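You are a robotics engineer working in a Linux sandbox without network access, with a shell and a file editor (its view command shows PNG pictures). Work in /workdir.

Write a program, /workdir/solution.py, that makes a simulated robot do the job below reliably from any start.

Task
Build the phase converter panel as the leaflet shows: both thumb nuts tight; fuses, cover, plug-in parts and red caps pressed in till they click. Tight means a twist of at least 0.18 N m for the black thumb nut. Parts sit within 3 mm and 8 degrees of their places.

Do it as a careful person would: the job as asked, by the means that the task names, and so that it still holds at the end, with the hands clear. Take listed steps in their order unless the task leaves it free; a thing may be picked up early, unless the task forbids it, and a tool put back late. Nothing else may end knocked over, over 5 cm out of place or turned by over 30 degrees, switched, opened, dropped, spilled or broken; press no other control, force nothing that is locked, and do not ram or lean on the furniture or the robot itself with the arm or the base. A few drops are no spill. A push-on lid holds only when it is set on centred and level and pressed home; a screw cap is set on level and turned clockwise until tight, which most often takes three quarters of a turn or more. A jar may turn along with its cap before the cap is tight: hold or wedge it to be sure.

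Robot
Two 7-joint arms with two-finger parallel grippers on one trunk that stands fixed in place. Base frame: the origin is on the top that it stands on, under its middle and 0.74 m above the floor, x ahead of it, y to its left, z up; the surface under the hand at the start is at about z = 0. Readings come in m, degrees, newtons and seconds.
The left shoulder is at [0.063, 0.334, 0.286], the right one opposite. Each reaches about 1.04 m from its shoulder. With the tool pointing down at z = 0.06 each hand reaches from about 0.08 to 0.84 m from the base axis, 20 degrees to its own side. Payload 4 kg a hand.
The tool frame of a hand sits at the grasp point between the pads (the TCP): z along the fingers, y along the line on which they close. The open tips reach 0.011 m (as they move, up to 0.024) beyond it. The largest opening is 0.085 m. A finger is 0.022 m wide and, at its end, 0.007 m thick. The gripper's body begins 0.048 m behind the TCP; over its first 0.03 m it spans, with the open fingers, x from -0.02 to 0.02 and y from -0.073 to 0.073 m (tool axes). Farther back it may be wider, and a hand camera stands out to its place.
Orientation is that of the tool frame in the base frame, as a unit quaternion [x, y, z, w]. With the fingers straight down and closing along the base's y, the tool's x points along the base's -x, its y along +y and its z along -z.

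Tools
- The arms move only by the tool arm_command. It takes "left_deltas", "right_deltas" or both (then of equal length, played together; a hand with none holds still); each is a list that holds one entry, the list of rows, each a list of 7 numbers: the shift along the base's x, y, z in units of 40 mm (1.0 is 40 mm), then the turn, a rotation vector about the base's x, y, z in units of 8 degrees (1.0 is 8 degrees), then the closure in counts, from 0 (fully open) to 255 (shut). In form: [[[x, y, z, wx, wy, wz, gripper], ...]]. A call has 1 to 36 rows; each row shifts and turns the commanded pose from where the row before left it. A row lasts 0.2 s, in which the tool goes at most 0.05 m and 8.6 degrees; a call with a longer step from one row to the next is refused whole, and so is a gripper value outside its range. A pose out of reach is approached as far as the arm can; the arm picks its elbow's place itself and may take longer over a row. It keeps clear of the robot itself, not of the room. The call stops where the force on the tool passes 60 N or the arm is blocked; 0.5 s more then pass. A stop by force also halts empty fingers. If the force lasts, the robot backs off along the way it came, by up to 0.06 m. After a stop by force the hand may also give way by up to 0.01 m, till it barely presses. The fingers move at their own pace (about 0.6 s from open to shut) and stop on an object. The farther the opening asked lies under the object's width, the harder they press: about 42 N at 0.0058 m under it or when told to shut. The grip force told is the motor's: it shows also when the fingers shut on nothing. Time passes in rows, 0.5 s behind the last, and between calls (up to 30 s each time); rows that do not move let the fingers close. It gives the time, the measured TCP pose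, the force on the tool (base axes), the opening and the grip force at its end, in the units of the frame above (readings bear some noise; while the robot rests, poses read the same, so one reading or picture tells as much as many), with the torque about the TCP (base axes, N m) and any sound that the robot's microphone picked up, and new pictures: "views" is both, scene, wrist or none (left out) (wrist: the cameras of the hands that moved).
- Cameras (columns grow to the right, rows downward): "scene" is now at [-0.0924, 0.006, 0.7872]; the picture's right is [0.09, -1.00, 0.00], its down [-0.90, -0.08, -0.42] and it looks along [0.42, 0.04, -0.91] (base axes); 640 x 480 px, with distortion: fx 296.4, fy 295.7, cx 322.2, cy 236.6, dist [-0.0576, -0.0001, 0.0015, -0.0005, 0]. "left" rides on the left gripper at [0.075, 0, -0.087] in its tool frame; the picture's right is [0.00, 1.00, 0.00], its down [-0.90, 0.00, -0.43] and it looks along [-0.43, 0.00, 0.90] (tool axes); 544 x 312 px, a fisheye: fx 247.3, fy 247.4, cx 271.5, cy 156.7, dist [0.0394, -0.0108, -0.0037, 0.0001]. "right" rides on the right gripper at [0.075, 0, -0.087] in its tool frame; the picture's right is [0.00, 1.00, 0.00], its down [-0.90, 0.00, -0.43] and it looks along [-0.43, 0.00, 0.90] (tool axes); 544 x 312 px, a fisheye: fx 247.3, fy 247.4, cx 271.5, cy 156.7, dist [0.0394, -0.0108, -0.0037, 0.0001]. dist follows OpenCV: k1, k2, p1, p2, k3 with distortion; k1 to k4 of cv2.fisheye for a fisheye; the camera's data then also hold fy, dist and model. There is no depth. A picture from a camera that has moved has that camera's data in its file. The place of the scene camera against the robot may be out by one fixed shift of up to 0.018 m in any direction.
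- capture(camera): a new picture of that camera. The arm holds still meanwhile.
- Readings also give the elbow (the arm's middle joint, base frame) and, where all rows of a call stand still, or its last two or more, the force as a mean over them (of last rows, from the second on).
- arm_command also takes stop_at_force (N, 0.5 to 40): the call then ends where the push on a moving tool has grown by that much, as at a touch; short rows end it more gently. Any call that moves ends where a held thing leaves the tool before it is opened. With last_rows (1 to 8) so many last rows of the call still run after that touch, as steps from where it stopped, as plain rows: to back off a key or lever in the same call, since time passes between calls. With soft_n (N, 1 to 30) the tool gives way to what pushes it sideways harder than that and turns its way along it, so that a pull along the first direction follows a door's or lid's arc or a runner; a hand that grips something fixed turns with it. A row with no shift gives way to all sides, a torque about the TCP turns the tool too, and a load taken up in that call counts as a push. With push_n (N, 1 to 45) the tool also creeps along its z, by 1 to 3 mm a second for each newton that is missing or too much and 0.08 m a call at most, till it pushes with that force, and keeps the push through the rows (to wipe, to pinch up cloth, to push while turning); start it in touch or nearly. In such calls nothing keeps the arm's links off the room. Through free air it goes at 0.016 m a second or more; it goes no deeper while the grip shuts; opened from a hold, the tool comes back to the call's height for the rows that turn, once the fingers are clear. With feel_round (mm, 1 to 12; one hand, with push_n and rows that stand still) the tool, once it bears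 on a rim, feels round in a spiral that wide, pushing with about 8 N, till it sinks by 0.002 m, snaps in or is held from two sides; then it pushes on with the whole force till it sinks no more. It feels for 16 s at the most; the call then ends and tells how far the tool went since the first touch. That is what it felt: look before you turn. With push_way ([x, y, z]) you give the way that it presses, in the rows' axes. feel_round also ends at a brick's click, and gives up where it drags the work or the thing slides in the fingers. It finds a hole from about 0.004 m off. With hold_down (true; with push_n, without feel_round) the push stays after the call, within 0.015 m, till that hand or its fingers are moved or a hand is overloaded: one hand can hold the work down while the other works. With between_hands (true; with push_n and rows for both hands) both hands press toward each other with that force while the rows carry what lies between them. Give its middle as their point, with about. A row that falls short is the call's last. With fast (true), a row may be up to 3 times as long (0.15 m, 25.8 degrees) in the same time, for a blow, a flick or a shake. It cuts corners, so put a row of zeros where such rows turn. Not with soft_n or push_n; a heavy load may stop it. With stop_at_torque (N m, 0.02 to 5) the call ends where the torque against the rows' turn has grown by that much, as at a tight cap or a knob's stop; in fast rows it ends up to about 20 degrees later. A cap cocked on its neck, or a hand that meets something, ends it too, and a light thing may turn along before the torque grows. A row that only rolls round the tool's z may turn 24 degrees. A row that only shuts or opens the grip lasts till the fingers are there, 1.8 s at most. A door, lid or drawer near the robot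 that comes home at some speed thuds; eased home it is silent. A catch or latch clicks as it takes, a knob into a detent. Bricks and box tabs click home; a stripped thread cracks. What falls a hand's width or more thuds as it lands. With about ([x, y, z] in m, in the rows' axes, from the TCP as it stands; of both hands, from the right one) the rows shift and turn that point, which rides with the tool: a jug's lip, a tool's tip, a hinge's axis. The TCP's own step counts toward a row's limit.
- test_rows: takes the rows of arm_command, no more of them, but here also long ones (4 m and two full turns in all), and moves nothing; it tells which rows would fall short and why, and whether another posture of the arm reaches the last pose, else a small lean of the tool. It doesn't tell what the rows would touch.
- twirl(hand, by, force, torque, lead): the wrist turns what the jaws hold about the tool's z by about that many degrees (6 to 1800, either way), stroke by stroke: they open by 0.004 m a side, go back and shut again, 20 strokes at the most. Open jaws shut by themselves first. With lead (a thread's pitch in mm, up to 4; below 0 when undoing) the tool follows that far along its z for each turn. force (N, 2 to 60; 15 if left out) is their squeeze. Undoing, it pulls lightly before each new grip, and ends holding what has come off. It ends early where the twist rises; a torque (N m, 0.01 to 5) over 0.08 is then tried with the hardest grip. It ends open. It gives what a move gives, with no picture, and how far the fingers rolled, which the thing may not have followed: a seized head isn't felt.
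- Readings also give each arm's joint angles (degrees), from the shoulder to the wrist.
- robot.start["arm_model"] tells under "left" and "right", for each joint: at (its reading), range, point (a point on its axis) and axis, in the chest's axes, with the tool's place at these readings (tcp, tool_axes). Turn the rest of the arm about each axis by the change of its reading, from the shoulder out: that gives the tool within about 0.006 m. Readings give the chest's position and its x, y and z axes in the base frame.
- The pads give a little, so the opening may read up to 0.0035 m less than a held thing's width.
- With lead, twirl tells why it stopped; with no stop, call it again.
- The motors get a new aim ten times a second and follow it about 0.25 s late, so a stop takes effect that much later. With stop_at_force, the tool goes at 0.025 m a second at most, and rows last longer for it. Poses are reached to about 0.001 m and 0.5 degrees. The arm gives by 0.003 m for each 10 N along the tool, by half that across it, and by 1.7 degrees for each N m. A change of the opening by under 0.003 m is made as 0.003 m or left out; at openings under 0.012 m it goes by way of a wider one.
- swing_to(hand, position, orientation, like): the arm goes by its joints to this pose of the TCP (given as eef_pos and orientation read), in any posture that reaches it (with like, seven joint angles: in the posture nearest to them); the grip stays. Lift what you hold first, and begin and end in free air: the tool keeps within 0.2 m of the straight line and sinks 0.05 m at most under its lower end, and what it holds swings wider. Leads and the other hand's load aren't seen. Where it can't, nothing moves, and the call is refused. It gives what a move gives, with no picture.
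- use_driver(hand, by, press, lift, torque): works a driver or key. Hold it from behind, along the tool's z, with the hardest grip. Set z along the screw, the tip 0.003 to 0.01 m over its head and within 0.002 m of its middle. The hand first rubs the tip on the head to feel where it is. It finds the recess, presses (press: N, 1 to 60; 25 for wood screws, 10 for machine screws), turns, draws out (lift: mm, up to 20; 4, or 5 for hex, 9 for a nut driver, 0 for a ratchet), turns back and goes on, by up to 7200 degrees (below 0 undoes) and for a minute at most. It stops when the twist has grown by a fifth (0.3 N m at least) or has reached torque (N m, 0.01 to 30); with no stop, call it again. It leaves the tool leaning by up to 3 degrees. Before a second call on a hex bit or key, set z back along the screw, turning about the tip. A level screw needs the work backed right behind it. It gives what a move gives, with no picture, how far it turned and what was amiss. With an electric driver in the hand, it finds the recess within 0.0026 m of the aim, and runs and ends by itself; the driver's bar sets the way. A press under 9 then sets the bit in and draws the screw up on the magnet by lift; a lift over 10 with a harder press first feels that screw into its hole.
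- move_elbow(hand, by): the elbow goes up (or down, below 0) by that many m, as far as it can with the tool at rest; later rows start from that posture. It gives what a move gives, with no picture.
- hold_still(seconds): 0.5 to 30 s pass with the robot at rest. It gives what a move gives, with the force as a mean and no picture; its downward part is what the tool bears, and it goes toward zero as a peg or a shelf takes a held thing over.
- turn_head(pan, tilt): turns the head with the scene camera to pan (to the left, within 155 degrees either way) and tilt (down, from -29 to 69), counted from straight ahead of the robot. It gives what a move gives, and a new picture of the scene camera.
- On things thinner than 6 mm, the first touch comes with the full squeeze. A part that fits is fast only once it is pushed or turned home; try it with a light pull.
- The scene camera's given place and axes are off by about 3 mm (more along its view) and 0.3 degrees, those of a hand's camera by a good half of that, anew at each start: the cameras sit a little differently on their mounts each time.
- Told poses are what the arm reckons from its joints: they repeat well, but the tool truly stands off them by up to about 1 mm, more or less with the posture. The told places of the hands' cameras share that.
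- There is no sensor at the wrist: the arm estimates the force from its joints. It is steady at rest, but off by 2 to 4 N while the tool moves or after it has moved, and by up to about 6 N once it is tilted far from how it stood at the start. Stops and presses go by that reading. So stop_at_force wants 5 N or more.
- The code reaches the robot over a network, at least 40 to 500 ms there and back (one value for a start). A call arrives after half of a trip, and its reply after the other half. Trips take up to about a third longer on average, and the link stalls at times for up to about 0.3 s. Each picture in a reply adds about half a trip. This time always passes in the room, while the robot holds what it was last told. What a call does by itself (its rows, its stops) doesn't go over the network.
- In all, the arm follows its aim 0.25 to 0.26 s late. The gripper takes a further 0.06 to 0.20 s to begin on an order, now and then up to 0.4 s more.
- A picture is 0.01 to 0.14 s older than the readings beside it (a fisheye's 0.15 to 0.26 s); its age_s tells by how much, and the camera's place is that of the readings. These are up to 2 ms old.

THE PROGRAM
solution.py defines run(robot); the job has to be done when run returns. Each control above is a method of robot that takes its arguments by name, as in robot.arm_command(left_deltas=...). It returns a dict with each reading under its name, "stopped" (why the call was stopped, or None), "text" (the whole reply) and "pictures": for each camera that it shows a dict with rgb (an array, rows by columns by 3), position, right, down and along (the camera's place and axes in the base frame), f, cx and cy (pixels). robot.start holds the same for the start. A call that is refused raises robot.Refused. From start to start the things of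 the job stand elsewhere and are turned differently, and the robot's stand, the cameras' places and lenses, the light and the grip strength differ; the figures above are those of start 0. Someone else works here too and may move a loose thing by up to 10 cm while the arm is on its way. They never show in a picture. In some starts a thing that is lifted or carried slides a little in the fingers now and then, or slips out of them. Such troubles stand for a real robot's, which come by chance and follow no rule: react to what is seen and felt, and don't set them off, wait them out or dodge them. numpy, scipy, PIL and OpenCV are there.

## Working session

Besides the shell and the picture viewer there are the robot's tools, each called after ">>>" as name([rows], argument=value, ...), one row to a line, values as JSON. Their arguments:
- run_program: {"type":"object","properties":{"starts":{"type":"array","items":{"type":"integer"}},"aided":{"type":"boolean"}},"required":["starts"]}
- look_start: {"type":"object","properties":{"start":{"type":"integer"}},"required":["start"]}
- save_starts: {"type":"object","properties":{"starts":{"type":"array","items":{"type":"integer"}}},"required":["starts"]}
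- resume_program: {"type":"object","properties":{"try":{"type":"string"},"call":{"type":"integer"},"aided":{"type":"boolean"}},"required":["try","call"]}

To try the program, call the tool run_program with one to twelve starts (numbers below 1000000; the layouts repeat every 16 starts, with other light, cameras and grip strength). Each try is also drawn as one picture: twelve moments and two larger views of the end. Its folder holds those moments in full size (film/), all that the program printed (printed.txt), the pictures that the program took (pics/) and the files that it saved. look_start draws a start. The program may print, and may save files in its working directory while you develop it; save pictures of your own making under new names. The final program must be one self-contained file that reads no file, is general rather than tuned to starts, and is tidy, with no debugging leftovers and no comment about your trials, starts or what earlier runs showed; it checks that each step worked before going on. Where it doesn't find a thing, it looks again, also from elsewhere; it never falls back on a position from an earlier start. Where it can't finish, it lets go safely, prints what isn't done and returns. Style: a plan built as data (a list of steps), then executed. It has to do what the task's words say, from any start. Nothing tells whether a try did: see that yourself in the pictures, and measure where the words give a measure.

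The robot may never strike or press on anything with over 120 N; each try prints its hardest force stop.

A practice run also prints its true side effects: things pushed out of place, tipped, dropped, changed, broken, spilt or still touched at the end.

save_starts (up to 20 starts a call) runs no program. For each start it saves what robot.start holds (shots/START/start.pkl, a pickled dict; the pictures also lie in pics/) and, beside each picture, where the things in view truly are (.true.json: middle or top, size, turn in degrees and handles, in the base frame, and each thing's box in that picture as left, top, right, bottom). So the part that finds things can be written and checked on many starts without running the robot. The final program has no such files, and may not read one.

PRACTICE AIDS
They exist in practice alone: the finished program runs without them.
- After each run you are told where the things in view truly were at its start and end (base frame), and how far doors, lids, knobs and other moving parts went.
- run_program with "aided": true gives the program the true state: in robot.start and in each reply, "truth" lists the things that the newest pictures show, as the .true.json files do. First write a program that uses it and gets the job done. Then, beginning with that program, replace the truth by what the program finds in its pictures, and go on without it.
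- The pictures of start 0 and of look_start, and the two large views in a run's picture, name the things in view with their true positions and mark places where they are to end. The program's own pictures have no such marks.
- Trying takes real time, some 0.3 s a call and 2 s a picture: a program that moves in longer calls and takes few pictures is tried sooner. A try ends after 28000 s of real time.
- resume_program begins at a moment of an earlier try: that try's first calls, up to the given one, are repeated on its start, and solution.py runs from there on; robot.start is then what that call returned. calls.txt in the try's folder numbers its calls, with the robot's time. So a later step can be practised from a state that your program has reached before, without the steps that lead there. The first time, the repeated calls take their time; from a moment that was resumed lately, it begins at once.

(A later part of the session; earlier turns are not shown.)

```bash
cd /workdir; sed -n 205,445p runs/030_start223/log.txt | cut -c1-260
```

```text
[301|691]   touch True d[0.4,0.1,8.4] r[0.1,-0.1,0.1] [-62,27,-2,124,2,30,100]
[301|691]   entered True d[0.4,0.1,4.4] r[0.1,-0.1,0.1] [-62,27,-2,124,2,30,100]
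[307|697]    ! arm_command None snap 
[307|697]   push True 4.4:-4 4.4:1 4.4:6 4.3:11 4.3:16 3.2:18 1.2:18
[311|702]   seated True 0.71/114 d[0.3,-0.4,-0.8] r[-0.5,0.6,-0.2] chassis 0.86/432 d[-0.1,0.2,-0] r[0,-0,0]
[311|702] ## Done: plug in the relay.
[311|702] == plug in the contactor 689s
[311|702]  search [240,80,0]
[311|702]  travel left [259,80,190] lean 22 q [-38,22,0,107,-14,69,149] cost 7.5
[314|708]  search [320,100,0]
[314|708]  travel left [339,100,190] lean 22 q [-30,28,0,97,-11,75,155] cost 7.3
[316|710]  search [160,55,0]
[316|710]  travel left [179,55,190] lean 22 q [-50,18,0,114,-18,64,141] cost 7.3
[318|713]  search [255,25,0]
[318|713]  travel left [208,-2,183] lean 0 q [-66,16,0,112,0,51,84] cost 8.5
[320|718]  search [225,130,0]
[320|718]  travel left [234,146,190] lean 22 q [-20,4,0,132,-28,51,120] cost 7.5
[322|722]  search [335,155,0]
[322|722]  travel left [281,155,183] lean 0 q [-38,7,0,125,0,48,142] cost 8.3
[324|725]  search [355,55,0]
[324|725]  travel left [364,71,190] lean 22 q [-24,21,0,108,-27,56,113] cost 7.4
[326|728]  search [125,100,0]
[326|728]  travel left [78,127,183] lean 0 q [-85,-4,0,136,0,47,125] cost 8.9
[328|733]  search [150,0,0]
[328|733]  travel left [169,0,190] lean 22 q [-56,22,0,108,-20,65,135] cost 7.4
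[330|737]  search [145,515,0]
[330|737]  travel left [136,531,190] lean 22 q [87,11,0,124,-13,64,154] cost 8.1
[333|746]  search [505,115,0]
[333|746]  travel left [505,134,190] lean 22 q [-10,28,0,98,-27,54,96] cost 7.8
[336|753]  search [690,330,0]
[336|753]  travel left [637,422,159] lean 50 q [33,48,0,84,-57,66,126] cost 10.3
[336|753]    path ['[-9,20,-2,85,-23,72,86]', '[32,38,1,78,-54,76,113]', '[33,48,0,84,-57,66,126]'] 0.4s
[340|760]   see ?white con [671,301,29] up[0, 0, 0] z142
[340|760]  travel left [635,362,141] lean 20 q [13,41,0,83,-24,53,-93] cost 8.6
[343|774]   measure True white con [676,298,28] up[0, 0, -1] z119 moved [5.6,-3.3,-1.4] best 0.59/71 of 127 doubts 0 []
[343|774] ## COAX white contactor None
[343|774]  plan white con None 14.7s
[343|774] ## Trying again: no hand can get at the white contactor.
[343|774]  plan white con None 4.3s
[343|774]  travel left [641,359,139] lean 20 q [13,41,0,82,-24,53,-93] cost 11.2
[345|795]   measure True white con [687,292,28] up[0, 0, -1] z171 moved [10.7,-5.9,-0] best 0.59/85 of 119 doubts 3 []
[345|795]  travel left [647,362,132] lean 50 q [27,48,0,90,-63,60,129] cost 14.9
[345|795]    path ['[18,41,12,84,-33,53,32]', '[27,48,0,90,-63,60,129]'] 0.3s
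[348|810]   measure False white con [687,292,28] up[0, 0, -1] z171 moved [0,0,0] best 0.29/81 of 121 doubts 3 []
[348|810]  travel left [647,362,132] lean 50 q [27,48,0,90,-63,60,129] cost 7.7
[350|814]   measure False white con [687,292,28] up[0, 0, -1] z171 moved [0,0,0] best 0.30/81 of 121 doubts 3 []
[350|814]  travel left [647,362,132] lean 50 q [27,48,0,90,-63,60,129] cost 10.9
[352|817]   measure False white con [687,292,28] up[0, 0, -1] z171 moved [0,0,0] best 0.27/81 of 121 doubts 3 []
[352|817]  search [670,330,0]
[352|817]  travel left [617,422,159] lean 50 q [34,46,0,88,-57,66,128] cost 10.1
[354|821]  search [690,480,0]
[354|821]  travel left [598,533,159] lean 50 q [44,40,0,102,-73,50,130] cost 10.2
[356|824]  search [715,265,0]
[356|824]  travel left [642,391,124] lean 33 q [23,45,0,85,-42,54,-71] cost 14.0
[359|837]  search [715,160,0]
[359|837]  travel left [570,160,124] lean 33 q [-7,33,-28,117,89,28,73] cost 19.6
[359|837]    path ['[21,35,3,77,-38,67,-81]', '[1,19,-38,112,65,36,96]', '[-7,33,-28,117,89,28,73]'] 0.2s
[364|852]  search [715,375,0]
[364|852]  travel left [609,375,159] lean 50 q [8,29,0,130,13,-30,-6] cost 10.6
[364|852]    path ['[0,20,-38,112,66,35,97]', '[10,11,-5,124,14,-8,-9]', '[8,29,0,130,13,-30,-6]'] 0.2s
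[368|864]   see ?white con [668,277,29] up[0, 0, 0] z180
[368|864]  travel left [621,358,122] lean 33 q [20,42,0,92,-45,50,-69] cost 10.7
[368|864]    path ['[10,19,-2,128,14,-19,-8]', '[20,39,1,91,-44,52,-72]', '[20,42,0,92,-45,50,-69]'] 0.1s
[372|872]   measure True white con [671,293,22] up[1, 0, 0] z-1 moved [3,16.9,-7] best 0.65/76 of 127 doubts 0 []
[372|872] ## COAX white contactor None
[372|872]  plan white con None 11.1s
[372|872] ## Trying again: no hand can get at the white contactor.
[372|872]  plan white con None 3.5s
[372|872]  travel left [635,355,134] lean 20 q [13,41,0,84,-25,52,-93] cost 10.8
[374|889]   measure True white con [684,282,22] up[1, 0, 0] z-1 moved [12.9,-11.8,-0] best 0.60/77 of 119 doubts 0 []
[374|889] ## COAX white contactor None
[374|889]  plan white con None 9.9s
[374|889] ## Trying again: no hand can get at the white contactor.
[374|889]  plan white con None 3.2s
[374|889]  travel left [637,363,115] lean 33 q [20,44,0,89,-44,50,-70] cost 12.2
[376|906]   measure True white con [673,297,22] up[1, 0, 0] z-1 moved [-10.8,15.8,0] best 0.61/78 of 119 doubts 0 []
[376|906] ## COAX white contactor None
[376|906]  plan white con None 11.9s
[376|906] ## Trying again: no hand can get at the white contactor.
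[376|906]  plan white con None 2.9s
[376|906]  travel left [638,359,134] lean 20 q [13,41,0,83,-24,52,-93] cost 10.9
[378|923]   measure True white con [675,298,28] up[0, 0, -1] z-169 moved [2.6,0.9,5.6] best 0.58/75 of 119 doubts 0 []
[378|923] ## COAX white contactor None
[378|923]  plan white con None 12.7s
[378|923] ## Trying again: no hand can get at the white contactor.
[378|923]  plan white con None 4.6s
[378|923]  travel left [640,360,139] lean 20 q [13,41,0,82,-24,53,-93] cost 11.1
[380|943]   measure True white con [682,292,28] up[0, 0, -1] z100 moved [7,-6.6,-0] best 0.55/73 of 119 doubts 3 []
[380|943]  travel left [642,362,132] lean 50 q [27,48,0,91,-63,59,130] cost 14.5
[380|943]    path ['[27,41,1,89,-60,64,123]', '[27,48,0,91,-63,59,130]'] 0.2s
[384|960]   measure False white con [682,292,28] up[0, 0, -1] z100 moved [0,0,0] best 0.16/83 of 113 doubts 3 []
[384|960]  travel left [642,362,132] lean 50 q [27,48,0,91,-63,59,130] cost 7.3
[386|963]   measure False white con [682,292,28] up[0, 0, -1] z100 moved [0,0,0] best 0.17/83 of 113 doubts 3 []
[386|963]  travel left [642,362,132] lean 50 q [27,48,0,91,-63,59,130] cost 10.5
[388|966]   measure False white con [682,292,28] up[0, 0, -1] z100 moved [0,0,0] best 0.17/83 of 113 doubts 3 []
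[388|966]  search [665,330,0]
[388|966]  travel left [612,422,159] lean 50 q [34,46,0,89,-57,66,129] cost 10.1
[390|970]  search [710,270,0]
[390|970]  travel left [657,362,159] lean 50 q [26,47,0,87,-61,61,125] cost 12.9
[392|973]  search [545,345,0]
[392|973]  travel left [536,361,190] lean 22 q [17,26,0,100,-28,52,94] cost 7.4
[394|976]   see ?white con [663,270,28] up[0, 0, 1] z0
[394|976]  travel left [622,340,132] lean 50 q [26,46,0,97,-65,57,133] cost 10.3
[396|980]   measure False white con [663,270,28] up[0, 0, 1] z0 moved [0,0,0] best 0.27/72 of 121 doubts 1 []
[396|980]  travel left [622,340,132] lean 50 q [26,46,0,97,-65,57,133] cost 8.4
[398|984]   measure False white con [663,270,28] up[0, 0, 1] z0 moved [0,0,0] best 0.27/72 of 121 doubts 1 []
[398|984]  search [655,330,0]
[398|984]  travel left [646,346,190] lean 22 q [12,38,0,78,-25,59,84] cost 9.0
[400|990]  search [535,340,0]
[400|990]  travel left [526,356,190] lean 22 q [17,25,0,102,-28,51,95] cost 7.3
[402|993]  search [710,145,0]
[402|993]  travel left [565,145,124] lean 33 q [-9,33,-27,117,88,30,73] cost 17.7
[402|993]    path ['[-6,25,-32,115,76,32,84]', '[-9,33,-27,117,88,30,73]'] 0.2s
[406|1003]  search [705,425,0]
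[406|1003]  travel left [599,425,159] lean 50 q [17,29,0,130,27,-31,-12] cost 10.6
[406|1003]    path ['[-7,25,-31,115,76,31,84]', '[21,11,-8,125,31,-12,-21]', '[17,29,0,130,27,-31,-12]'] 0.3s
[410|1013]  search [720,275,0]
[410|1013]  travel left [647,401,124] lean 33 q [23,46,0,83,-41,55,-71] cost 14.1
[410|1013]    path ['[20,19,-5,128,29,-20,-16]', '[23,43,1,82,-40,58,-74]', '[23,46,0,83,-41,55,-71]'] 0.1s
[415|1022]  search [695,-180,0]
[415|1022]  travel left [116,645,380] lean 0 q [80,1,-0,92,0,87,-90] cost 0.0
[417|1028]  travel right [597,-237,154] lean 20 q [5,30,0,101,16,32,143] cost 13.1
[417|1028]    path ['[-72,0,-8,80,0,99,90]', '[6,27,-1,99,15,36,144]', '[5,30,0,101,16,32,143]'] 0.2s
[423|1038]  search [705,65,0]
[423|1038]  search [695,-295,0]
[423|1038]  travel right [597,-352,154] lean 20 q [-10,30,0,100,22,36,124] cost 10.7
[425|1041]  search [720,335,0]
[425|1041]  travel right [116,-645,380] lean 0 q [-80,1,0,92,0,87,90] cost 0.0
[425|1041]    path ['[-9,25,-1,95,19,46,128]', '[-80,1,0,80,-0,99,90]', '[-80,1,0,92,0,87,90]'] 0.2s
[429|1049]  travel left [628,388,159] lean 50 q [26,35,0,114,86,-39,-42] cost 12.9
[429|1049]    path ['[76,1,5,80,-0,99,-90]', '[25,27,1,113,94,-41,-53]', '[26,35,0,114,86,-39,-42]'] 0.2s
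[435|1063]  search [715,555,0]
[435|1063]  travel left [609,555,159] lean 50 q [36,34,0,118,62,-31,-33] cost 10.2
[437|1066]  search [705,-75,0]
[437|1066]  travel left [560,-75,124] lean 33 q [-51,43,0,88,47,35,94] cost 16.9
[437|1066]    path ['[35,12,3,110,94,-31,-73]', '[-57,13,-3,128,54,-32,66]', '[-51,43,0,88,47,35,94]'] 0.7s
[442|1084]  search [200,640,0]
[442|1084]  travel left [184,631,190] lean 22 q [84,4,0,133,-32,35,80] cost 8.1
[442|1084]    path ['[-46,29,-9,73,37,60,113]', '[84,4,0,133,-32,35,80]'] 0.4s
[446|1094]  search [705,-415,0]
[446|1094]  travel left [613,-362,159] lean 50 q [-59,64,0,47,46,31,-61] cost 11.0
[446|1094]    path ['[-58,14,-10,55,14,34,-19]', '[-59,64,0,47,46,31,-61]'] 1.2s
[452|1112]  search [390,130,0]
[452|1112]  travel left [381,114,190] lean 22 q [-50,23,0,105,24,62,-123] cost 7.6
[452|1112]    path ['[-59,62,0,47,44,32,-58]', '[-50,23,0,105,24,62,-123]'] 0.1s
[455|1118]  search [545,-10,0]
[455|1118]  travel left [529,-19,190] lean 22 q [-48,39,0,76,25,62,-89] cost 7.4
[457|1122]  search [35,520,0]
[457|1122]  travel left [51,529,190] lean 22 q [70,7,0,129,16,62,-149] cost 8.0
[457|1122]    path ['[-47,37,-1,74,24,66,-87]', '[70,7,0,129,16,62,-149]'] 0.1s
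[461|1131]  search [705,610,0]
[461|1131]  travel left [599,610,159] lean 50 q [43,36,0,112,75,-33,-41] cost 10.8
[461|1131]    path ['[67,-4,3,112,15,88,-143]', '[39,16,7,103,105,-39,-81]', '[43,36,0,112,75,-33,-41]'] 0.3s
[466|1146]  search [700,-230,0]
[466|1146]  travel left [594,-230,159] lean 50 q [-62,58,0,60,60,52,-97] cost 12.2
[466|1146]    path ['[-2,6,-12,105,53,20,-61]', '[-54,37,-37,67,72,9,-61]', '[-62,58,0,60,60,52,-97]'] 0.9s
[471|1160]  search [285,160,0]
[471|1160]  travel left [285,141,190] lean 22 q [-54,20,0,111,14,68,-151] cost 7.5
[471|1160]    path ['[-62,56,0,59,58,53,-94]', '[-54,20,0,111,14,68,-151]'] 0.1s
[474|1166]  search [715,-505,0]
[474|1166]  travel left [116,645,380] lean 0 q [80,1,-0,92,0,87,-90] cost 0.0
[476|1174]  travel right [609,-505,159] lean 50 q [-29,32,0,123,-49,-30,25] cost 12.8
[476|1174]    path ['[-31,8,4,118,-72,-19,56]', '[-29,32,0,123,-49,-30,25]'] 0.3s
[480|1185]  search [80,15,0]
[480|1185]  travel right [134,15,183] lean 0 q [78,15,0,114,0,51,78] cost 8.8
[480|1185]    path ['[-29,28,0,122,-52,-28,29]', '[78,15,0,114,0,51,78]'] 0.1s
[484|1193]  search [25,-465,0]
[484|1193]  travel right [34,-481,190] lean 22 q [-21,13,-71,131,-0,63,146] cost 8.8
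[487|1200]  search [25,280,0]
[487|1200]  travel right [78,188,159] lean 50 q [66,31,0,126,-75,-40,30] cost 10.8
[487|1200]    path ['[9,22,-122,99,-3,108,123]', '[67,14,-2,121,-94,-41,56]', '[66,31,0,126,-75,-40,30]'] 0.4s
[494|1218]  search [60,390,0]
[494|1218]  travel right [116,-645,380] lean 0 q [-80,1,0,92,0,87,90] cost 0.0
[494|1218]    path ['[65,21,1,124,-85,-38,43]', '[-80,1,0,87,-0,92,90]', '[-80,1,0,92,0,87,90]'] 0.2s
[500|1232]  travel left [-38,447,154] lean 20 q [138,10,0,135,-5,55,-8] cost 13.1
[502|1238]  search [-10,85,0]
[502|1238]  travel left [-10,139,183] lean 0 q [-110,-4,0,136,0,47,160] cost 10.5
[502|1238]    path ['[138,1,1,127,-4,72,-9]', '[-110,-11,0,127,-0,64,160]', '[-110,-4,0,136,0,47,160]'] 0.7s
[507|1256]  search [720,-345,0]
[507|1256]  travel left [628,-292,159] lean 50 q [-54,56,0,64,58,22,-72] cost 11.9
[507|1256]    path ['[-106,-8,-3,133,-0,55,161]', '[-117,-80,-31,140,-4,40,-87]', '[-93,-26,10,89,28,54,-79]', '[-54,56,0,64,58,22,-72]'] 3.9s
[514|1291]  search [10,-275,0]
[514|1291]  travel left [63,-183,159] lean 50 q [-68,30,0,127,72,-39,-28] cost 10.5
[516|1296]  search [-10,-75,0]
[516|1296]  travel left [17,-122,183] lean 0 q [-95,27,0,96,0,57,-35] cost 9.8
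[516|1296]    path ['[-72,22,-5,113,63,31,-27]', '[-95,27,0,96,0,57,-35]'] 0.4s
[519|1306]  search [90,635,0]
[519|1306]  travel left [106,626,190] lean 22 q [58,8,0,128,30,49,-112] cost 8.2
[523|1316]  search [25,-380,0]
[523|1316]  travel left [116,645,380] lean 0 q [80,1,-0,92,0,87,-90] cost 0.0
[524|1319]  travel right [-73,-437,154] lean 20 q [-145,12,-0,131,2,57,4] cost 13.2
[524|1319]    path ['[-59,0,-22,80,0,99,89]', '[-145,3,-0,124,2,72,4]', '[-145,12,-0,131,2,57,4]'] 0.2s
[528|1328]  travel right [116,-645,380] lean 0 q [-80,1,0,92,0,87,90] cost 0.0
[528|1328]    path ['[-141,3,-4,124,2,72,4]', '[-80,1,0,87,-0,92,90]', '[-80,1,0,92,0,87,90]'] 0.1s
[531|1337]  travel left [633,378,180] lean 20 q [15,38,0,80,-23,59,-94] cost 13.3
[534|1344]   see ?white con [668,308,29] up[0, 0, 0] z165
[534|1344]  travel left [633,378,180] lean 20 q [15,38,0,80,-23,59,-94] cost 8.4
[536|1346]  travel left [597,341,180] lean 20 q [8,28,0,99,-20,39,-128] cost 11.4
[538|1350]   see -white con [668,308,29] up[0, 0, 0] z165
[538|1350] ## ASKEW white contactor 0.63/154 [728,244,-20] tilt 9 []
[538|1350]  travel left [646,386,115] lean 33 q [22,46,0,85,-43,53,-71] cost 17.7
[540|1362]   measure True white con [720,247,-20] up[0, 0, -1] z-166 moved [-7.6,2.3,0.3] best 0.54/49 of 119 doubts 3 []
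[540|1362] ## COAX white contactor None
[540|1362]  plan white con None 2.7s
[540|1362] ## Trying again: no hand can get at the white contactor.
[540|1362]  travel left [639,387,115] lean 33 q [22,45,0,86,-43,53,-70] cost 13.8
[542|1368]   measure False white con [720,247,-20] up[0, 0, -1] z-166 moved [0,0,0] best 0.46/48 of 113 doubts 3 []
[542|1368]  travel left [639,387,115] lean 33 q [22,45,0,86,-43,53,-70] cost 11.0
[544|1371]   measure True white con [720,247,-20] up[0, 0, -1] z-166 moved [-0.2,0.3,0] best 0.51/48 of 119 doubts 3 []
[544|1371] ## COAX white contactor None
[544|1371]  plan white con None 2.7s
[544|1371] ## Trying again: no hand can get at the white contactor.
[544|1371]  travel left [639,388,115] lean 33 q [22,45,0,86,-43,53,-70] cost 13.8
[546|1377]   measure True white con [720,247,-20] up[0, 0, -1] z-166 moved [0,0,0] best 0.53/48 of 119 doubts 3 []
[546|1377] ## COAX white contactor None
[546|1377]  plan white con None 2.9s
[546|1377] ## Trying again: no hand can get at the white contactor.
[546|1377]  travel left [639,388,115] lean 33 q [22,45,0,86,-43,53,-70] cost 13.8
[548|1383]   measure True white con [720,247,-20] up[0, 0, -1] z-166 moved [-0,-0,0] best 0.52/50 of 119 doubts 3 []
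[548|1383] ## COAX white contactor None
[548|1383]  plan white con None 2.7s
[548|1383] ## Trying again: no hand can get at the white contactor.
[548|1383]  travel left [639,388,115] lean 33 q [22,45,0,86,-43,53,-70] cost 13.8
[550|1389]   measure True white con [720,247,-20] up[0, 0, -1] z-166 moved [-0,0,0] best 0.48/50 of 119 doubts 4 []
[550|1389] ## COAX white contactor None
[550|1389]  plan white con None 2.5s
[550|1389] ## Trying again: no hand can get at the white contactor.
[550|1389]  travel left [639,388,115] lean 33 q [22,45,0,86,-43,53,-70] cost 13.8
[552|1395]   measure True white con [720,247,-20] up[0, 0, -1] z-166 moved [0.1,-0.2,0] best 0.54/51 of 119 doubts 3 []
[552|1395] ## COAX white contactor None
[552|1395]  plan white con None 2.9s
[552|1395] ## Trying again: no hand can get at the white contactor.
[552|1395]  travel left [639,387,115] lean 33 q [22,45,0,86,-43,53,-70] cost 13.8
[554|1402]   measure True white con [720,247,-20] up[0, 0, -1] z-166 moved [-0.1,0.3,0] best 0.50/48 of 119 doubts 4 []
[554|1402] ## COAX white contactor None
[554|1402]  plan white con None 2.5s
[554|1402] ## Trying again: no hand can get at the white contactor.
[554|1402] ## Stopped, because no hand can get at the white contactor. Not done: plug in the contactor; stand the first run capacitor in its ring; stand the start capacitor in its ring; stand the second run capacitor in its ring; lay the strap over the capacit
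[554|1402]  travel left [116,645,380] lean 0 q [80,1,-0,92,0,87,-90] cost 0.0
```

```bash
cd /workdir; cat src/j_routes.py src/i_space.py
```

```text
# ---------------------------------------------------------------------------------------------
# Planning how a part gets to its seat: in one move, or set down and taken anew on the way
# ---------------------------------------------------------------------------------------------

MOVE_COST = 10
USUAL_COST = 0.8  # what a stance is expected to cost before it has been worked out
MOST_MOVES = 4


@dataclass
class Move:
    """A part is taken with one hold and brought to a place."""
    hold: Hold
    take: Stance
    held: np.ndarray  # the part's pose in the tool's frame
    place: np.ndarray  # None: any place on the bench will do
    seating: Stance  # None unless that place is the part's seat
    opening: float  # of the fingers on their way down


def way_down(tool, width, part, gate=TRAVEL_HEIGHT):
    """The poses from above the travel height down to a tool that holds the points of a part."""
    lifted = shift(*0.025 * unit(Z - tool[2, 1] * tool[:3, 1])) @ tool
    lowest = min(part[:, 2].min() + 0.025, carry(lifted, box_corners(hand_boxes(width, width)))[:, 2].min())
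    back = max(0.02, (gate - lowest) / -tool[2, 2])
    return [lifted @ shift(z=-back), lifted @ shift(z=-back / 2), lifted, tool]


def stance_at(space, kind, place, tool, width, seats):
    """The stance in which a hand takes a part from a place or leaves it there."""
    boxes, part = hand_boxes(width, width + SPARE), carry(place, kind.points)
    if not seats:
        return space.stance(way_down(tool, width, part), boxes, load=box_around(carry(inverse(tool), part)))
    tips = tool[2, 3] - tip_reach(width)
    gate = max(0.13, part[:, 2].min() + 0.045)
    stance = space.stance(way_down(tool, width, part, gate), boxes, above=tips + 0.015, roomy=0.008)
    for roll in kind.strokes if stance else ():
        cramped = space.hand_gap(tool @ turn(z=roll), boxes, tips + 0.015) < 4 * MM
        stance.cost += 1.5 * (cramped or stance.posture[6] + roll > JOINT_HIGH[6] - 10)
    return stance


def staging_places(world, thing):
    """Poses in which a part could be set down on the bare bench, and what each costs."""
    kind, room, spots = thing.kind, world.room(thing), []
    cornered = np.maximum(0, 1 - world.openness() / 0.2)
    awkward = np.maximum(0, np.abs(FROM_SHOULDERS - 0.46) - 0.14)
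    for unhandy in (awkward.max(axis=0), *awkward):
        merit = np.minimum(room, 0.06 + kind.radius) - 0.6 * unhandy - 0.03 * length(CELLS - spot(world.chassis))
        merit -= 0.3 * np.maximum(0, 0.22 - CELLS[..., 0]) + 0.05 * cornered
        for _ in range(3):
            for place in spots:
                merit[length(CELLS - place) < 0.08] = -1
            spots.append(CELLS[np.unravel_index(merit.argmax(), merit.shape)])
    places, costs = [], []
    for (x, y, _), up in product(spots, (up for up in kind.ups if np.count_nonzero(up) == 1)):
        for yaw in [0] if kind.round and abs(up[2]) else range(0, 360, 30):
            pose = kind.resting(up, x, y, yaw)
            cells = np.clip(cell_of(carry(pose, kind.points[::7])), 0, np.array(room.shape) - 1)
            free = room[cells[:, 0], cells[:, 1]].min()
            if free > 0.012:
                places.append(pose)
                costs.append(2 * max(0, 1 - free / 0.05) + 5 * cornered[tuple(cell_of(np.array([x, y])))]
                             + 3 * (kind.round and up is not kind.ups[0]))
    return places, costs


class Router:
    """Searches the ways of holding a part and the places where it can rest for the cheapest route.

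    A stance is worked out only once a route that looks best leads through it.
    """

    def __init__(self, spaces, thing, staging, seat, surcharge):
        self.spaces, self.kind, self.seat = spaces, thing.kind, seat
        self.places = np.array([thing.pose, *staging[0], *([] if seat is None else [seat])])
        self.surcharge, self.stances = surcharge, {}
        holds = self.kind.holds
        self.tools = (self.places[:, None, None] @ np.array(self.kind.turns)[None, None]
                      @ np.array([hold.pose for hold in holds])[None, :, None])
        lean, tilt = lean_of(self.tools), np.abs(self.tools[..., 2, 1])
        cost = lean / 25 + np.array([hold.rank / 2 for hold in holds])[:, None]
        cost[1:len(staging[0]) + 1] += np.array(staging[1])[:, None, None] / 2
        cost[0] += 10 * tilt[0]
        tilt[0] = 0
        cost[(lean > MOST_LEAN + 0.5) | (tilt > 0.05)] = np.inf
        if seat is not None:
            cost[-1, [not hold.seats for hold in holds]] = np.inf
        wrists = self.tools[..., :3, 3] - WRIST * self.tools[..., :3, 2]
        reach = np.stack([length(wrists - shoulder(side)) for side in SIDES], axis=1)
        self.base = np.where((reach > 0.235) & (reach < 0.725), cost[:, None], np.inf)  # place, side, hold, turn
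        for side, hold, spin in np.argwhere(np.isfinite(self.base[0])):
            self.base[0, side, hold, spin] += surcharge(list(SIDES)[side], self.tools[0, hold, spin], True)
        self.cost = self.base + USUAL_COST
        self.least = self.cost.min(axis=3)

    def _work_out(self, key):
        place, side, hold, spin = key
        side, tool = list(SIDES)[side], self.tools[place, hold, spin]
        seats = self.seat is not None and place == len(self.places) - 1
        stance = stance_at(self.spaces[side], self.kind, self.places[place], tool, self.kind.holds[hold].width, seats)
        self.stances[key] = stance
        self.cost[key] = self.base[key] + stance.cost + self.surcharge(side, tool, False) if stance else np.inf
        self.least[key[:3]] = self.cost[key[:3]].min()

    def _cheapest(self):
        """The keys of the stances, taking and leaving in turn, along the route that looks best."""
        cost = self.least.reshape(len(self.places), -1)
        ends = np.arange(1, len(self.places)) if self.seat is None else np.array([len(self.places) - 1])
        at, trail, best = np.where(np.arange(len(self.places)) == 0, 0, np.inf), [], (np.inf, 0, 0)
        for moves in range(1, MOST_MOVES + 1):
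            if best[0] < moves * MOVE_COST:
                break
            taking = at[:, None] + cost
            leaving = taking.min(axis=0) + cost + MOVE_COST
            trail.append((taking.argmin(axis=0), leaving.argmin(axis=1)))
            at = leaving.min(axis=1)
            best = min(best, (at[ends].min(), moves, ends[at[ends].argmin()]))
            at[[0, *ends]] = np.inf
        keys, (_, moves, place) = [], best
        for source, grasps in reversed(trail[:moves]):
            grasp = np.unravel_index(grasps[place], self.cost.shape[1:3])
            for stop in place, source[grasps[place]]:
                keys.insert(0, (stop, *grasp, self.cost[(stop, *grasp)].argmin()))
            place = keys[0][0]
        return keys

    def first_move(self):
        """The first move of the best route, or None if there is no route."""
        for _ in range(1500):
            keys = self._cheapest()
            unknown = [key for key in keys if key not in self.stances]
            if not keys:
                return None
            if not unknown:
                (_, _, hold, spin), (place, _, _, last_spin) = keys[:2]
                held = inverse(self.tools[0, hold, spin]) @ self.places[0]
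                goal = self.tools[place, hold, last_spin] @ held
                seating = self.stances[keys[1]] if self.seat is not None and len(keys) == 2 else None
                hold = self.kind.holds[hold]
                return Move(hold, self.stances[keys[0]], held, goal, seating, hold.width + SPARE)
            for key in unknown:
                self._work_out(key)
        return None


def coaxing_move(spaces, thing, surcharge):
    """A move for a part in a tight spot, or None.

    The hand comes down askew or off the part's middle, and the closing fingers push the part straight.
    """
    kind, part, choices = thing.kind, carry(thing.pose, thing.kind.points), []
    errors = [(abs(yaw) / 15 + abs(aside) / 10 + abs(tilt) / 5, turn(z=yaw), shift(y=aside * MM) @ turn(x=tilt))
              for yaw, aside, tilt in product((0, 18, -18, 35, -35), (0, 12, -12, 24, -24), (0, 12, -12))]
    for hold, spin in product(kind.holds, kind.turns[::2] if kind.round else kind.turns):
        exact = thing.pose @ spin @ hold.pose
        if lean_of(exact) < MOST_LEAN + 8 and abs(exact[2, 1]) < 0.2:
            centre, held = shift(*spot(exact)), inverse(exact) @ thing.pose
            for side in SIDES:
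                usual = lean_of(exact) / 25 + hold.rank / 2 + surcharge(side, exact, True) / 3
                choices += [(usual + cost, side, hold, held, centre @ yaw @ inverse(centre) @ exact @ offset)
                            for cost, yaw, offset in errors]
    for _, side, hold, held, tool in sorted(choices, key=lambda choice: choice[0])[:6000]:
        if spaces[side].hand_gap(tool, hand_boxes(hold.width, hold.width + SPARE)) < 2 * MM:
            continue
        local = carry(inverse(tool), part)
        opening = next((opening for opening in np.linspace(hold.width + SPARE, FULL_OPENING, 6)
                        if box_gaps(hand_boxes(opening, opening), local).min() > 3 * MM), None)
        stance = opening and spaces[side].stance(way_down(tool, hold.width, part), hand_boxes(hold.width, opening),
                                                 load=box_around(local))
        if stance and np.isfinite(surcharge(side, tool, False)):
            return Move(hold, stance, held, None, None, opening)
    return None


def viewpoints(point, distance):
    """Tools above the travel height whose cameras look at a point from all around."""
    corners = box_corners(hand_boxes(FULL_OPENING, FULL_OPENING))
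    for heading in range(0, 360, 30):
        for lean in (0, 20, 33, -22, -50):
            tool = hand_down(heading, lean)
            along = (tool @ CAMERA_MOUNT)[:3, 2]
            tool = shift(*(point - spot(tool @ CAMERA_MOUNT) - distance * along)) @ tool
            too_low = max(0, TRAVEL_HEIGHT - carry(tool, corners)[:, 2].min())
            yield shift(*along * too_low / along[2]) @ tool


# ---------------------------------------------------------------------------------------------
# Keeping clear
# ---------------------------------------------------------------------------------------------

TRAVEL_HEIGHT = 0.10  # hands and what they hold travel above this
FAR_ENOUGH = 0.04
RISES = 0.03, 0.07, 0.13, 0.22  # by which a hand may first go up to get past something
CORNERS = np.array(list(np.ndindex(2, 2, 2)))


def box_corners(boxes):
    return boxes[:, CORNERS, [0, 1, 2]].reshape(-1, 3)


def box_around(points):
    return np.array([[points.min(axis=0), points.max(axis=0)]])


def lean_of(tool):
    return np.degrees(np.arccos(np.clip(-tool[..., 2, 2], -1, 1)))


@dataclass
class Stance:
    """A place for a hand: the poses that lead there, and the arm's posture at the first of them."""
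    side: str
    way: list
    posture: np.ndarray
    cost: float


class Space:
    """What one arm has to keep clear of: the things on the bench, the wall and the rest of the robot."""

    def __init__(self, world, side, other_arm, without=None, lowest_clutter=0.0):
        clutter = world.clutter()
        clouds = [(carry(world.leaflet, LEAFLET_POINTS), 0.01), (clutter[clutter[:, 2] > lowest_clutter], 0)]
        clouds += [] if world.chassis is None else [(carry(world.chassis, CHASSIS_POINTS), 0)]
        clouds += [(carry(world.chassis @ seat, kind.points), 0) for kind, seat in world.seated]
        clouds += [(carry(thing.pose, thing.kind.points), min(thing.blur, 0.008))
                   for thing in world.loose if thing is not without]
        self.side, self.world = side, world
        self.points = np.concatenate([points for points, _ in clouds])
        self.pads = np.concatenate([np.full(len(points), pad) for points, pad in clouds])
        self.tree = cKDTree(self.points)
        self.strangers = np.concatenate([TRUNK_BALLS, other_arm])
        self.robot = np.concatenate([self.strangers, column_balls(side)])

    def _wall_gaps(self, points):
        return (spot(self.world.wall) - points) @ self.world.wall[:3, 0] - 0.015

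    def _room_gaps(self, points):
        """How far points are from the wall, and from whatever stands at the neighbours' places."""
        return np.minimum(self._wall_gaps(points), np.maximum(0.12 - self.world.aside(points), points[:, 2] - 0.3))

    def hand_gap(self, tool, boxes, above=-1.0):
        """How far boxes that ride with a tool stay from everything that is above some height."""
        corners, back = box_corners(boxes), inverse(tool)
        if carry(tool, corners)[:, 2].min() < 0.3 * MM:
            return -1.0
        local = carry(back, self.points)
        near = np.all((local > corners.min(axis=0) - FAR_ENOUGH) & (local < corners.max(axis=0) + FAR_ENOUGH), axis=1)
        near &= self.points[:, 2] > above
        return min(np.min(box_gaps(boxes, local[near]) - self.pads[near], initial=FAR_ENOUGH),
                   np.min(box_gaps(boxes, carry(back, self.robot[:, :3])) - self.robot[:, 3]) / 2 + MM,
                   self._room_gaps(carry(tool, corners)).min())

    def arm_gap(self, links):
        def apart(first, second):
            return np.min(length(first[:, None, :3] - second[:, :3]) - first[:, 3:] - second[:, 3])

        upper, lower = links[0], np.concatenate(links[1:])
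        both = np.concatenate([upper[2:], lower])
        nearest = min(self.tree.query(both[:, :3], distance_upper_bound=0.15)[0].min(),
                      self._wall_gaps(upper[:, :3]).min(), self._room_gaps(lower[:, :3]).min())
        return min(nearest - LINK - 0.02, apart(upper, self.strangers), apart(lower, self.robot))

    def in_sight(self, eye, point, margin):
        """Whether nothing stands between an eye and a point, up to a margin around the point."""
        line = np.linspace(point + margin * unit(eye - point), eye, 30)
        return (self.tree.query(line, distance_upper_bound=0.01)[0].min() > 0.006
                and np.min(length(line[:, None] - self.robot[:, :3]) - self.robot[:, 3]) > 0.005)

    def stance(self, way, boxes, above=-1.0, roomy=0.012, load=None):
        """The best posture for following some poses, or None if there is no room or no reach."""
        ends = [postures(self.side, tool) for tool in (way[0], way[-1])]
        (first, first_leeway), (last, last_leeway) = ends
        leeway = np.where(np.abs(first - last).max(axis=1) < 70, np.minimum(first_leeway, last_leeway), 0)
        if leeway.max() < 4:
            return None
        gap = min(self.hand_gap(tool, boxes, above) for tool in way)
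        if gap <= 0 or (load is not None and self.hand_gap(way[0], load) <= 0):
            return None
        costs = np.abs(SWIVELS) / 20 + 4 * np.clip(1 - leeway / 22, 0, 1) ** 2
        best, posture = np.inf, None
        for index in np.argsort(costs):
            if leeway[index] >= 4 and costs[index] < best:
                room = min(self.arm_gap(arm_at(self.side, angles[index])[1]) for angles, _ in ends)
                cost = costs[index] + 5 * max(0, 1 - room / FAR_ENOUGH) ** 2
                if room > 0.003 and cost < best:
                    best, posture = cost, first[index]
        return None if posture is None else Stance(self.side, way, posture, best + 7 * max(0, 1 - gap / roomy) ** 2)

    def _margin(self, posture, boxes):
        """The room around an arm in a posture; the height of its hand counts as room too."""
        tool, links = arm_at(self.side, posture)
        height = carry(tool, box_corners(boxes))[:, 2].min() - TRAVEL_HEIGHT + 0.03
        return np.array([self.hand_gap(tool, boxes), self.arm_gap(links), height])

    def path(self, start, end, boxes):
        """Postures by way of which an arm can swing from one to another, or None."""
        ends = np.array([self._margin(posture, boxes) for posture in (start, end)]) - 0.004
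        chance = np.random.default_rng()

        def clear(first, second):
            count = int(span(first, second) / 2.5) + 2
            for posture in np.linspace(first, second, count)[chance.permutation(count)]:
                away = np.abs(posture - [start, end]).max(axis=1, keepdims=True)
                if np.any(self._margin(posture, boxes) < np.minimum((ends + away * MM / 2).min(axis=0), 0.02)):
                    return False
            return True

        def shortened(way):
            if len(way) == 1:
                return []
            last = next((index for index in range(len(way) - 1, 1, -1) if clear(way[0], way[index])), 1)
            return [way[last], *shortened(way[last:])]

        if clear(start, end):
            return [end]
        trees = [[start]], [[end]]  # the clear ways that lead out from either end
        for attempt in range(700):
            own, others = trees[attempt % 2], trees[1 - attempt % 2]
            if attempt < 2 * len(RISES):
                stem, tip = own[0], raised(self.side, own[0][0], RISES[attempt // 2])
            else:
                aim = start + (end - start) * chance.uniform(0, 1, 7) + chance.normal(0, 10 + attempt / 12, 7)
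                aim = np.clip(aim, JOINT_LOW + 12, JOINT_HIGH - 5)
                stem = min(own, key=lambda way: span(way[-1], aim))
                tip = stem[-1] + (aim - stem[-1]) * min(1, 40 / span(stem[-1], aim))
            if clear(stem[-1], tip):
                own.append([*stem, tip])
                for other in sorted(others, key=lambda way: span(way[-1], tip))[:4]:
                    if clear(tip, other[-1]):
                        return shortened((own[-1] + other[::-1])[::-1 if attempt % 2 else 1])
        return None


def hops(side, start, end):
    """The postures at which to break a swing so that the tool goes nearly straight between them."""
    line = np.array([spot(arm_at(side, posture)[0]) for posture in np.linspace(start, end, 9)])
    bow = length(line - np.linspace(line[0], line[-1], 9)).max()
    sag = min(line[0, 2], line[-1, 2]) - line[:, 2].min()
    if bow < 0.11 and sag < 0.025 and np.abs(end - start).max() < 160:
        return [end] if np.abs(end - start).max() > 0.3 else []
    return hops(side, start, (start + end) / 2) + hops(side, (start + end) / 2, end)
```

```bash
cd /workdir; cat src/l_scout.py
```

```text
# ---------------------------------------------------------------------------------------------
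# Getting about and finding the parts.  One arm works at a time; the other waits out to its side.
# ---------------------------------------------------------------------------------------------

HEAD_VIEWS = (0, 62), (35, 55), (-35, 55)  # pan and tilt
PARKS = (80, 0.32), (60, 0.32), (40, 0.32), (20, 0.26), (0, 0.2), (-20, 0.2), (-40, 0.2)  # from the shoulder


def close_to(first, second, distance, angle):
    return length(spot(first) - spot(second)) < distance and length(turn_between(first, second)) < angle


class Scout:
    def __init__(self, robot, parts):
        self.rig, self.world = Rig(robot), World(parts)
        self.hands = self.rig.hands
        self.parks = {}
        self.head_error = np.eye(4)
        self.blocked = []  # (side, tool) that turned out not to work
        self.poised = None  # (side, thing) while a hand is where it has just measured a thing

    def space(self, side, without=None, lowest_clutter=0.0):
        """What an arm has to keep clear of once the other is parked."""
        other = self.parks[OTHER[side]]
        return Space(self.world, side, whole_arm(other.side, other.posture), without, lowest_clutter)

    def is_parked(self, side):
        return close_to(self.hands[side].pose, self.parks[side].way[0], 0.02, 10)

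    def is_blocked(self, side, tool):
        return any(side == other and close_to(tool, pose, 0.015, 12) for other, pose in self.blocked)

    def travel(self, stance):
        """Swings an arm to the first pose of a stance."""
        hand, other = self.hands[stance.side], self.hands[OTHER[stance.side]]
        self.poised = None
        try:
            space = Space(self.world, hand.side, whole_arm(other.side, other.posture))
            path = space.path(hand.posture, stance.posture, hand.boxes())
            if path is None:
                raise Setback(f"the {hand.side} arm has no free way")
            stops = [stop for leg in zip([hand.posture, *path], path) for stop in hops(hand.side, *leg)]
            for stop in stops[:-1]:
                hand.swing(arm_at(hand.side, stop)[0], stop)
            hand.swing(stance.way[0], stance.posture)
            hand.check_arrival(stance.way[0])
        except Slip:
            raise
        except Setback:
            self.blocked.append((stance.side, stance.way[-1]))
            raise

    def park(self, side):
        if not self.is_parked(side):
            self.travel(self.parks[side])

    def go_to(self, stance):
        self.park(OTHER[stance.side])
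        self.travel(stance)

    def choose_parks(self):
        """Finds each arm a place out to its side, or as far that way as the wall allows."""
        for side, sign in SIDES.items():
            space = Space(self.world, side, column_balls(OTHER[side]))
            tools = [shift(*shoulder(side)[:2], 0.38) @ turn(z=sign * azimuth) @ shift(radius) @ hand_down(-90 * sign)
                     for azimuth, radius in PARKS]
            stances = [space.stance([tool], hand_boxes(0, FULL_OPENING), roomy=FAR_ENOUGH) for tool in tools]
            if not any(stances):
                raise Setback(f"there is no place for the {side} arm to wait")
            self.parks[side] = min(filter(None, stances), key=lambda stance: round(stance.cost))

    def best_view(self, point, facing=UP, sides=SIDES, distance=0.24, margin=0.06):
        """A stance from which a hand's camera sees a point, if possible from the way that it faces."""
        choices = []
        for tool in viewpoints(point, distance):
            toward = spot(tool @ CAMERA_MOUNT) - point
            cost = angle_between(toward, facing) / 12 + lean_of(tool) / 25 + 20 * length(toward)
            choices += [(cost + 2 * self.is_parked(side), side, tool) for side in sides]
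        spaces, best = {side: self.space(side) for side in sides}, None
        for cost, side, tool in sorted(choices, key=lambda choice: choice[0]):
            if best and cost >= best.cost:
                break
            if spaces[side].in_sight(spot(tool @ CAMERA_MOUNT), point, margin) and not self.is_blocked(side, tool):
                stance = spaces[side].stance([tool], hand_boxes(0, FULL_OPENING), roomy=0.03)
                if stance:
                    stance.cost += cost + np.abs(stance.posture - self.hands[side].posture).max() / 150
                    best = stance if not best or stance.cost < best.cost else best
        return best

    def view(self, point, *how, **more):
        """Sends an empty hand to look at a point, and gives that hand."""
        stance = self.best_view(point, *how, **more)
        if stance is None:
            raise Setback("no hand can get a view of the place")
        self.go_to(stance)
        self.hands[stance.side].open_to(FULL_OPENING)
        return self.hands[stance.side]

    def look_from_head(self, pan, tilt):
        picture = self.rig.look_from_head(pan, tilt)
        picture.pose = self.head_error @ picture.told
        return picture

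    def overlook(self):
        """Finds the chassis from the head; gives the picture and the pose as that shows it."""
        for pan, tilt in HEAD_VIEWS:
            picture = self.look_from_head(pan, tilt)
            fit = self.world.fit_chassis(picture, (8, 8, 10, 0, 0, 3))
            if fit:
                self.world.chassis = levelled(fit.pose)
                return picture, fit.pose
        raise Setback("the chassis is not to be seen")

    def start(self):
        for view in 2 * HEAD_VIEWS:
            try:
                return self.get_ready(view)
            except Setback as setback:
                print(f"Trying again: {setback}.")
        raise Unfinished("the chassis could not be measured")

    def get_ready(self, view):
        """Finds the bench's layout, and how the cameras truly sit."""
        self.world.see_room(self.look_from_head(*view))
        self.choose_parks()
        for side in sorted(SIDES, key=lambda side: -SIDES[side] * self.hands[side].pose[1, 3]):
            self.park(side)
        overview, seen = self.overlook()
        self.world.see_room(overview)
        pictures = self.calibrate()
        error = spot(self.world.chassis) - spot(seen)
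        if length(error) < 0.035:
            self.head_error = shift(*error) @ self.head_error
        overview = overview.from_place(self.head_error @ overview.told)
        self.world.see_room(overview)
        for picture in overview, *pictures:
            self.world.see(picture)

    def look_from_around(self, place, sides):
        """Has a place looked at from three sides; yields each hand and its picture."""
        for heading in (20, 140, 260):
            with suppress(Setback):
                facing = carry(turn(z=heading), [0.45, 0, 1])
                hand = self.view(place * [1, 1, 0] + 0.04 * Z, facing, sides, 0.28, 0.09)
                yield hand, hand.look()

    def calibrate(self):
        """Finds how each hand's camera sits from its pictures of the chassis, and gives these."""
        sightings, pictures = [], []
        for side in sorted(SIDES, key=lambda side: SIDES[side] * self.world.chassis[1, 3]):
            for hand, picture in self.look_from_around(spot(self.world.chassis), [side]):
                fit = self.world.fit_chassis(picture, (6, 6, 4, 1, 1, 2))
                pictures.append((hand, picture))
                if fit:
                    self.world.chassis = levelled(fit.pose)
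                    sightings.append((side, picture.told, inverse(picture.pose @ inverse(picture.told)) @ fit.pose))
        if len(sightings) < 2:
            raise Setback("the hands' cameras did not see the chassis")
        mounts, self.world.chassis, disagreement = fit_mounts(sightings, self.world.chassis)
        if disagreement > 2.5:
            raise Setback("the views of the chassis disagree")
        for side, mount in mounts.items():
            self.hands[side].mount = mount
        return [picture.from_place(picture.told @ hand.mount) for hand, picture in pictures]

    def look_around(self, place):
        self.world.searched |= length(CELLS[..., :2] - place[:2]) < 0.05
        self.world.see(self.view(place * [1, 1, 0], distance=0.3).look())

    def search_closely(self, kind, place):
        """Searches around a place for a part that may lean on something or lie on the chassis."""
        pictures = []
        for _, picture in self.look_from_around(place, SIDES):
            self.world.see(picture)
            pictures.append(picture)
            if not self.world.is_missing(kind):
                return
        if len(pictures) > 1:
            self.world.see_askew(kind, place, pictures)

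    def find(self, kind):
        """The parts of a kind that are known, the likeliest first; searches the bench if there is none."""
        world = self.world
        for sweep in range(3):
            while not world.all_of(kind) and (place := world.next_search()) is not None:
                with suppress(Setback):
                    self.look_around(place)
            for place in [*(place for other, place in world.mistakes if other is kind), spot(world.chassis)][-3:]:
                if not world.all_of(kind):
                    self.search_closely(kind, place)
            if not world.all_of(kind):
                for side in SIDES:
                    self.park(side)
                world.mistakes.clear()
                for thing in world.loose:
                    thing.blur = 0.02 if thing.kind.tint == kind.tint else thing.blur
                world.half_width = 0.62 + 0.05 * sweep
                world.see(self.look_from_head(*HEAD_VIEWS[sweep]))
                world.searched[:] = False
            if world.all_of(kind):
                return sorted(world.all_of(kind), key=lambda thing: (
                    not thing.sure, thing.misses, not thing.pictures, length(thing.middle - spot(world.chassis))))
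        raise Unfinished(f"the {kind.name} is not to be found")

    def examine(self, hand, thing):
        """Measures a part from where a hand is."""
        picture = hand.look()
        self.world.see(picture)
        if thing not in self.world.loose:
            return
        if self.world.measure(thing, picture):
            self.poised, thing.misses = (hand.side, thing), 0
            return
        thing.misses, thing.blur = thing.misses + 1, 0.01
        if thing.misses > 1 + thing.sure:
            self.world.mistakes.append((thing.kind, thing.middle))
            self.world.lose(thing, thing.middle)

    def inspect(self, thing):
        """Looks at a part from a new side: where its label may be, if it has one."""
        faces = thing.open_doubts()
        facing = faces[0] + 0.8 * Z if faces else carry(turn(z=130 * thing.misses), [0.4, 0, 1])
        self.examine(self.view(thing.middle, facing, margin=thing.kind.radius + 0.012), thing)
        thing.tried += faces[:1]
```

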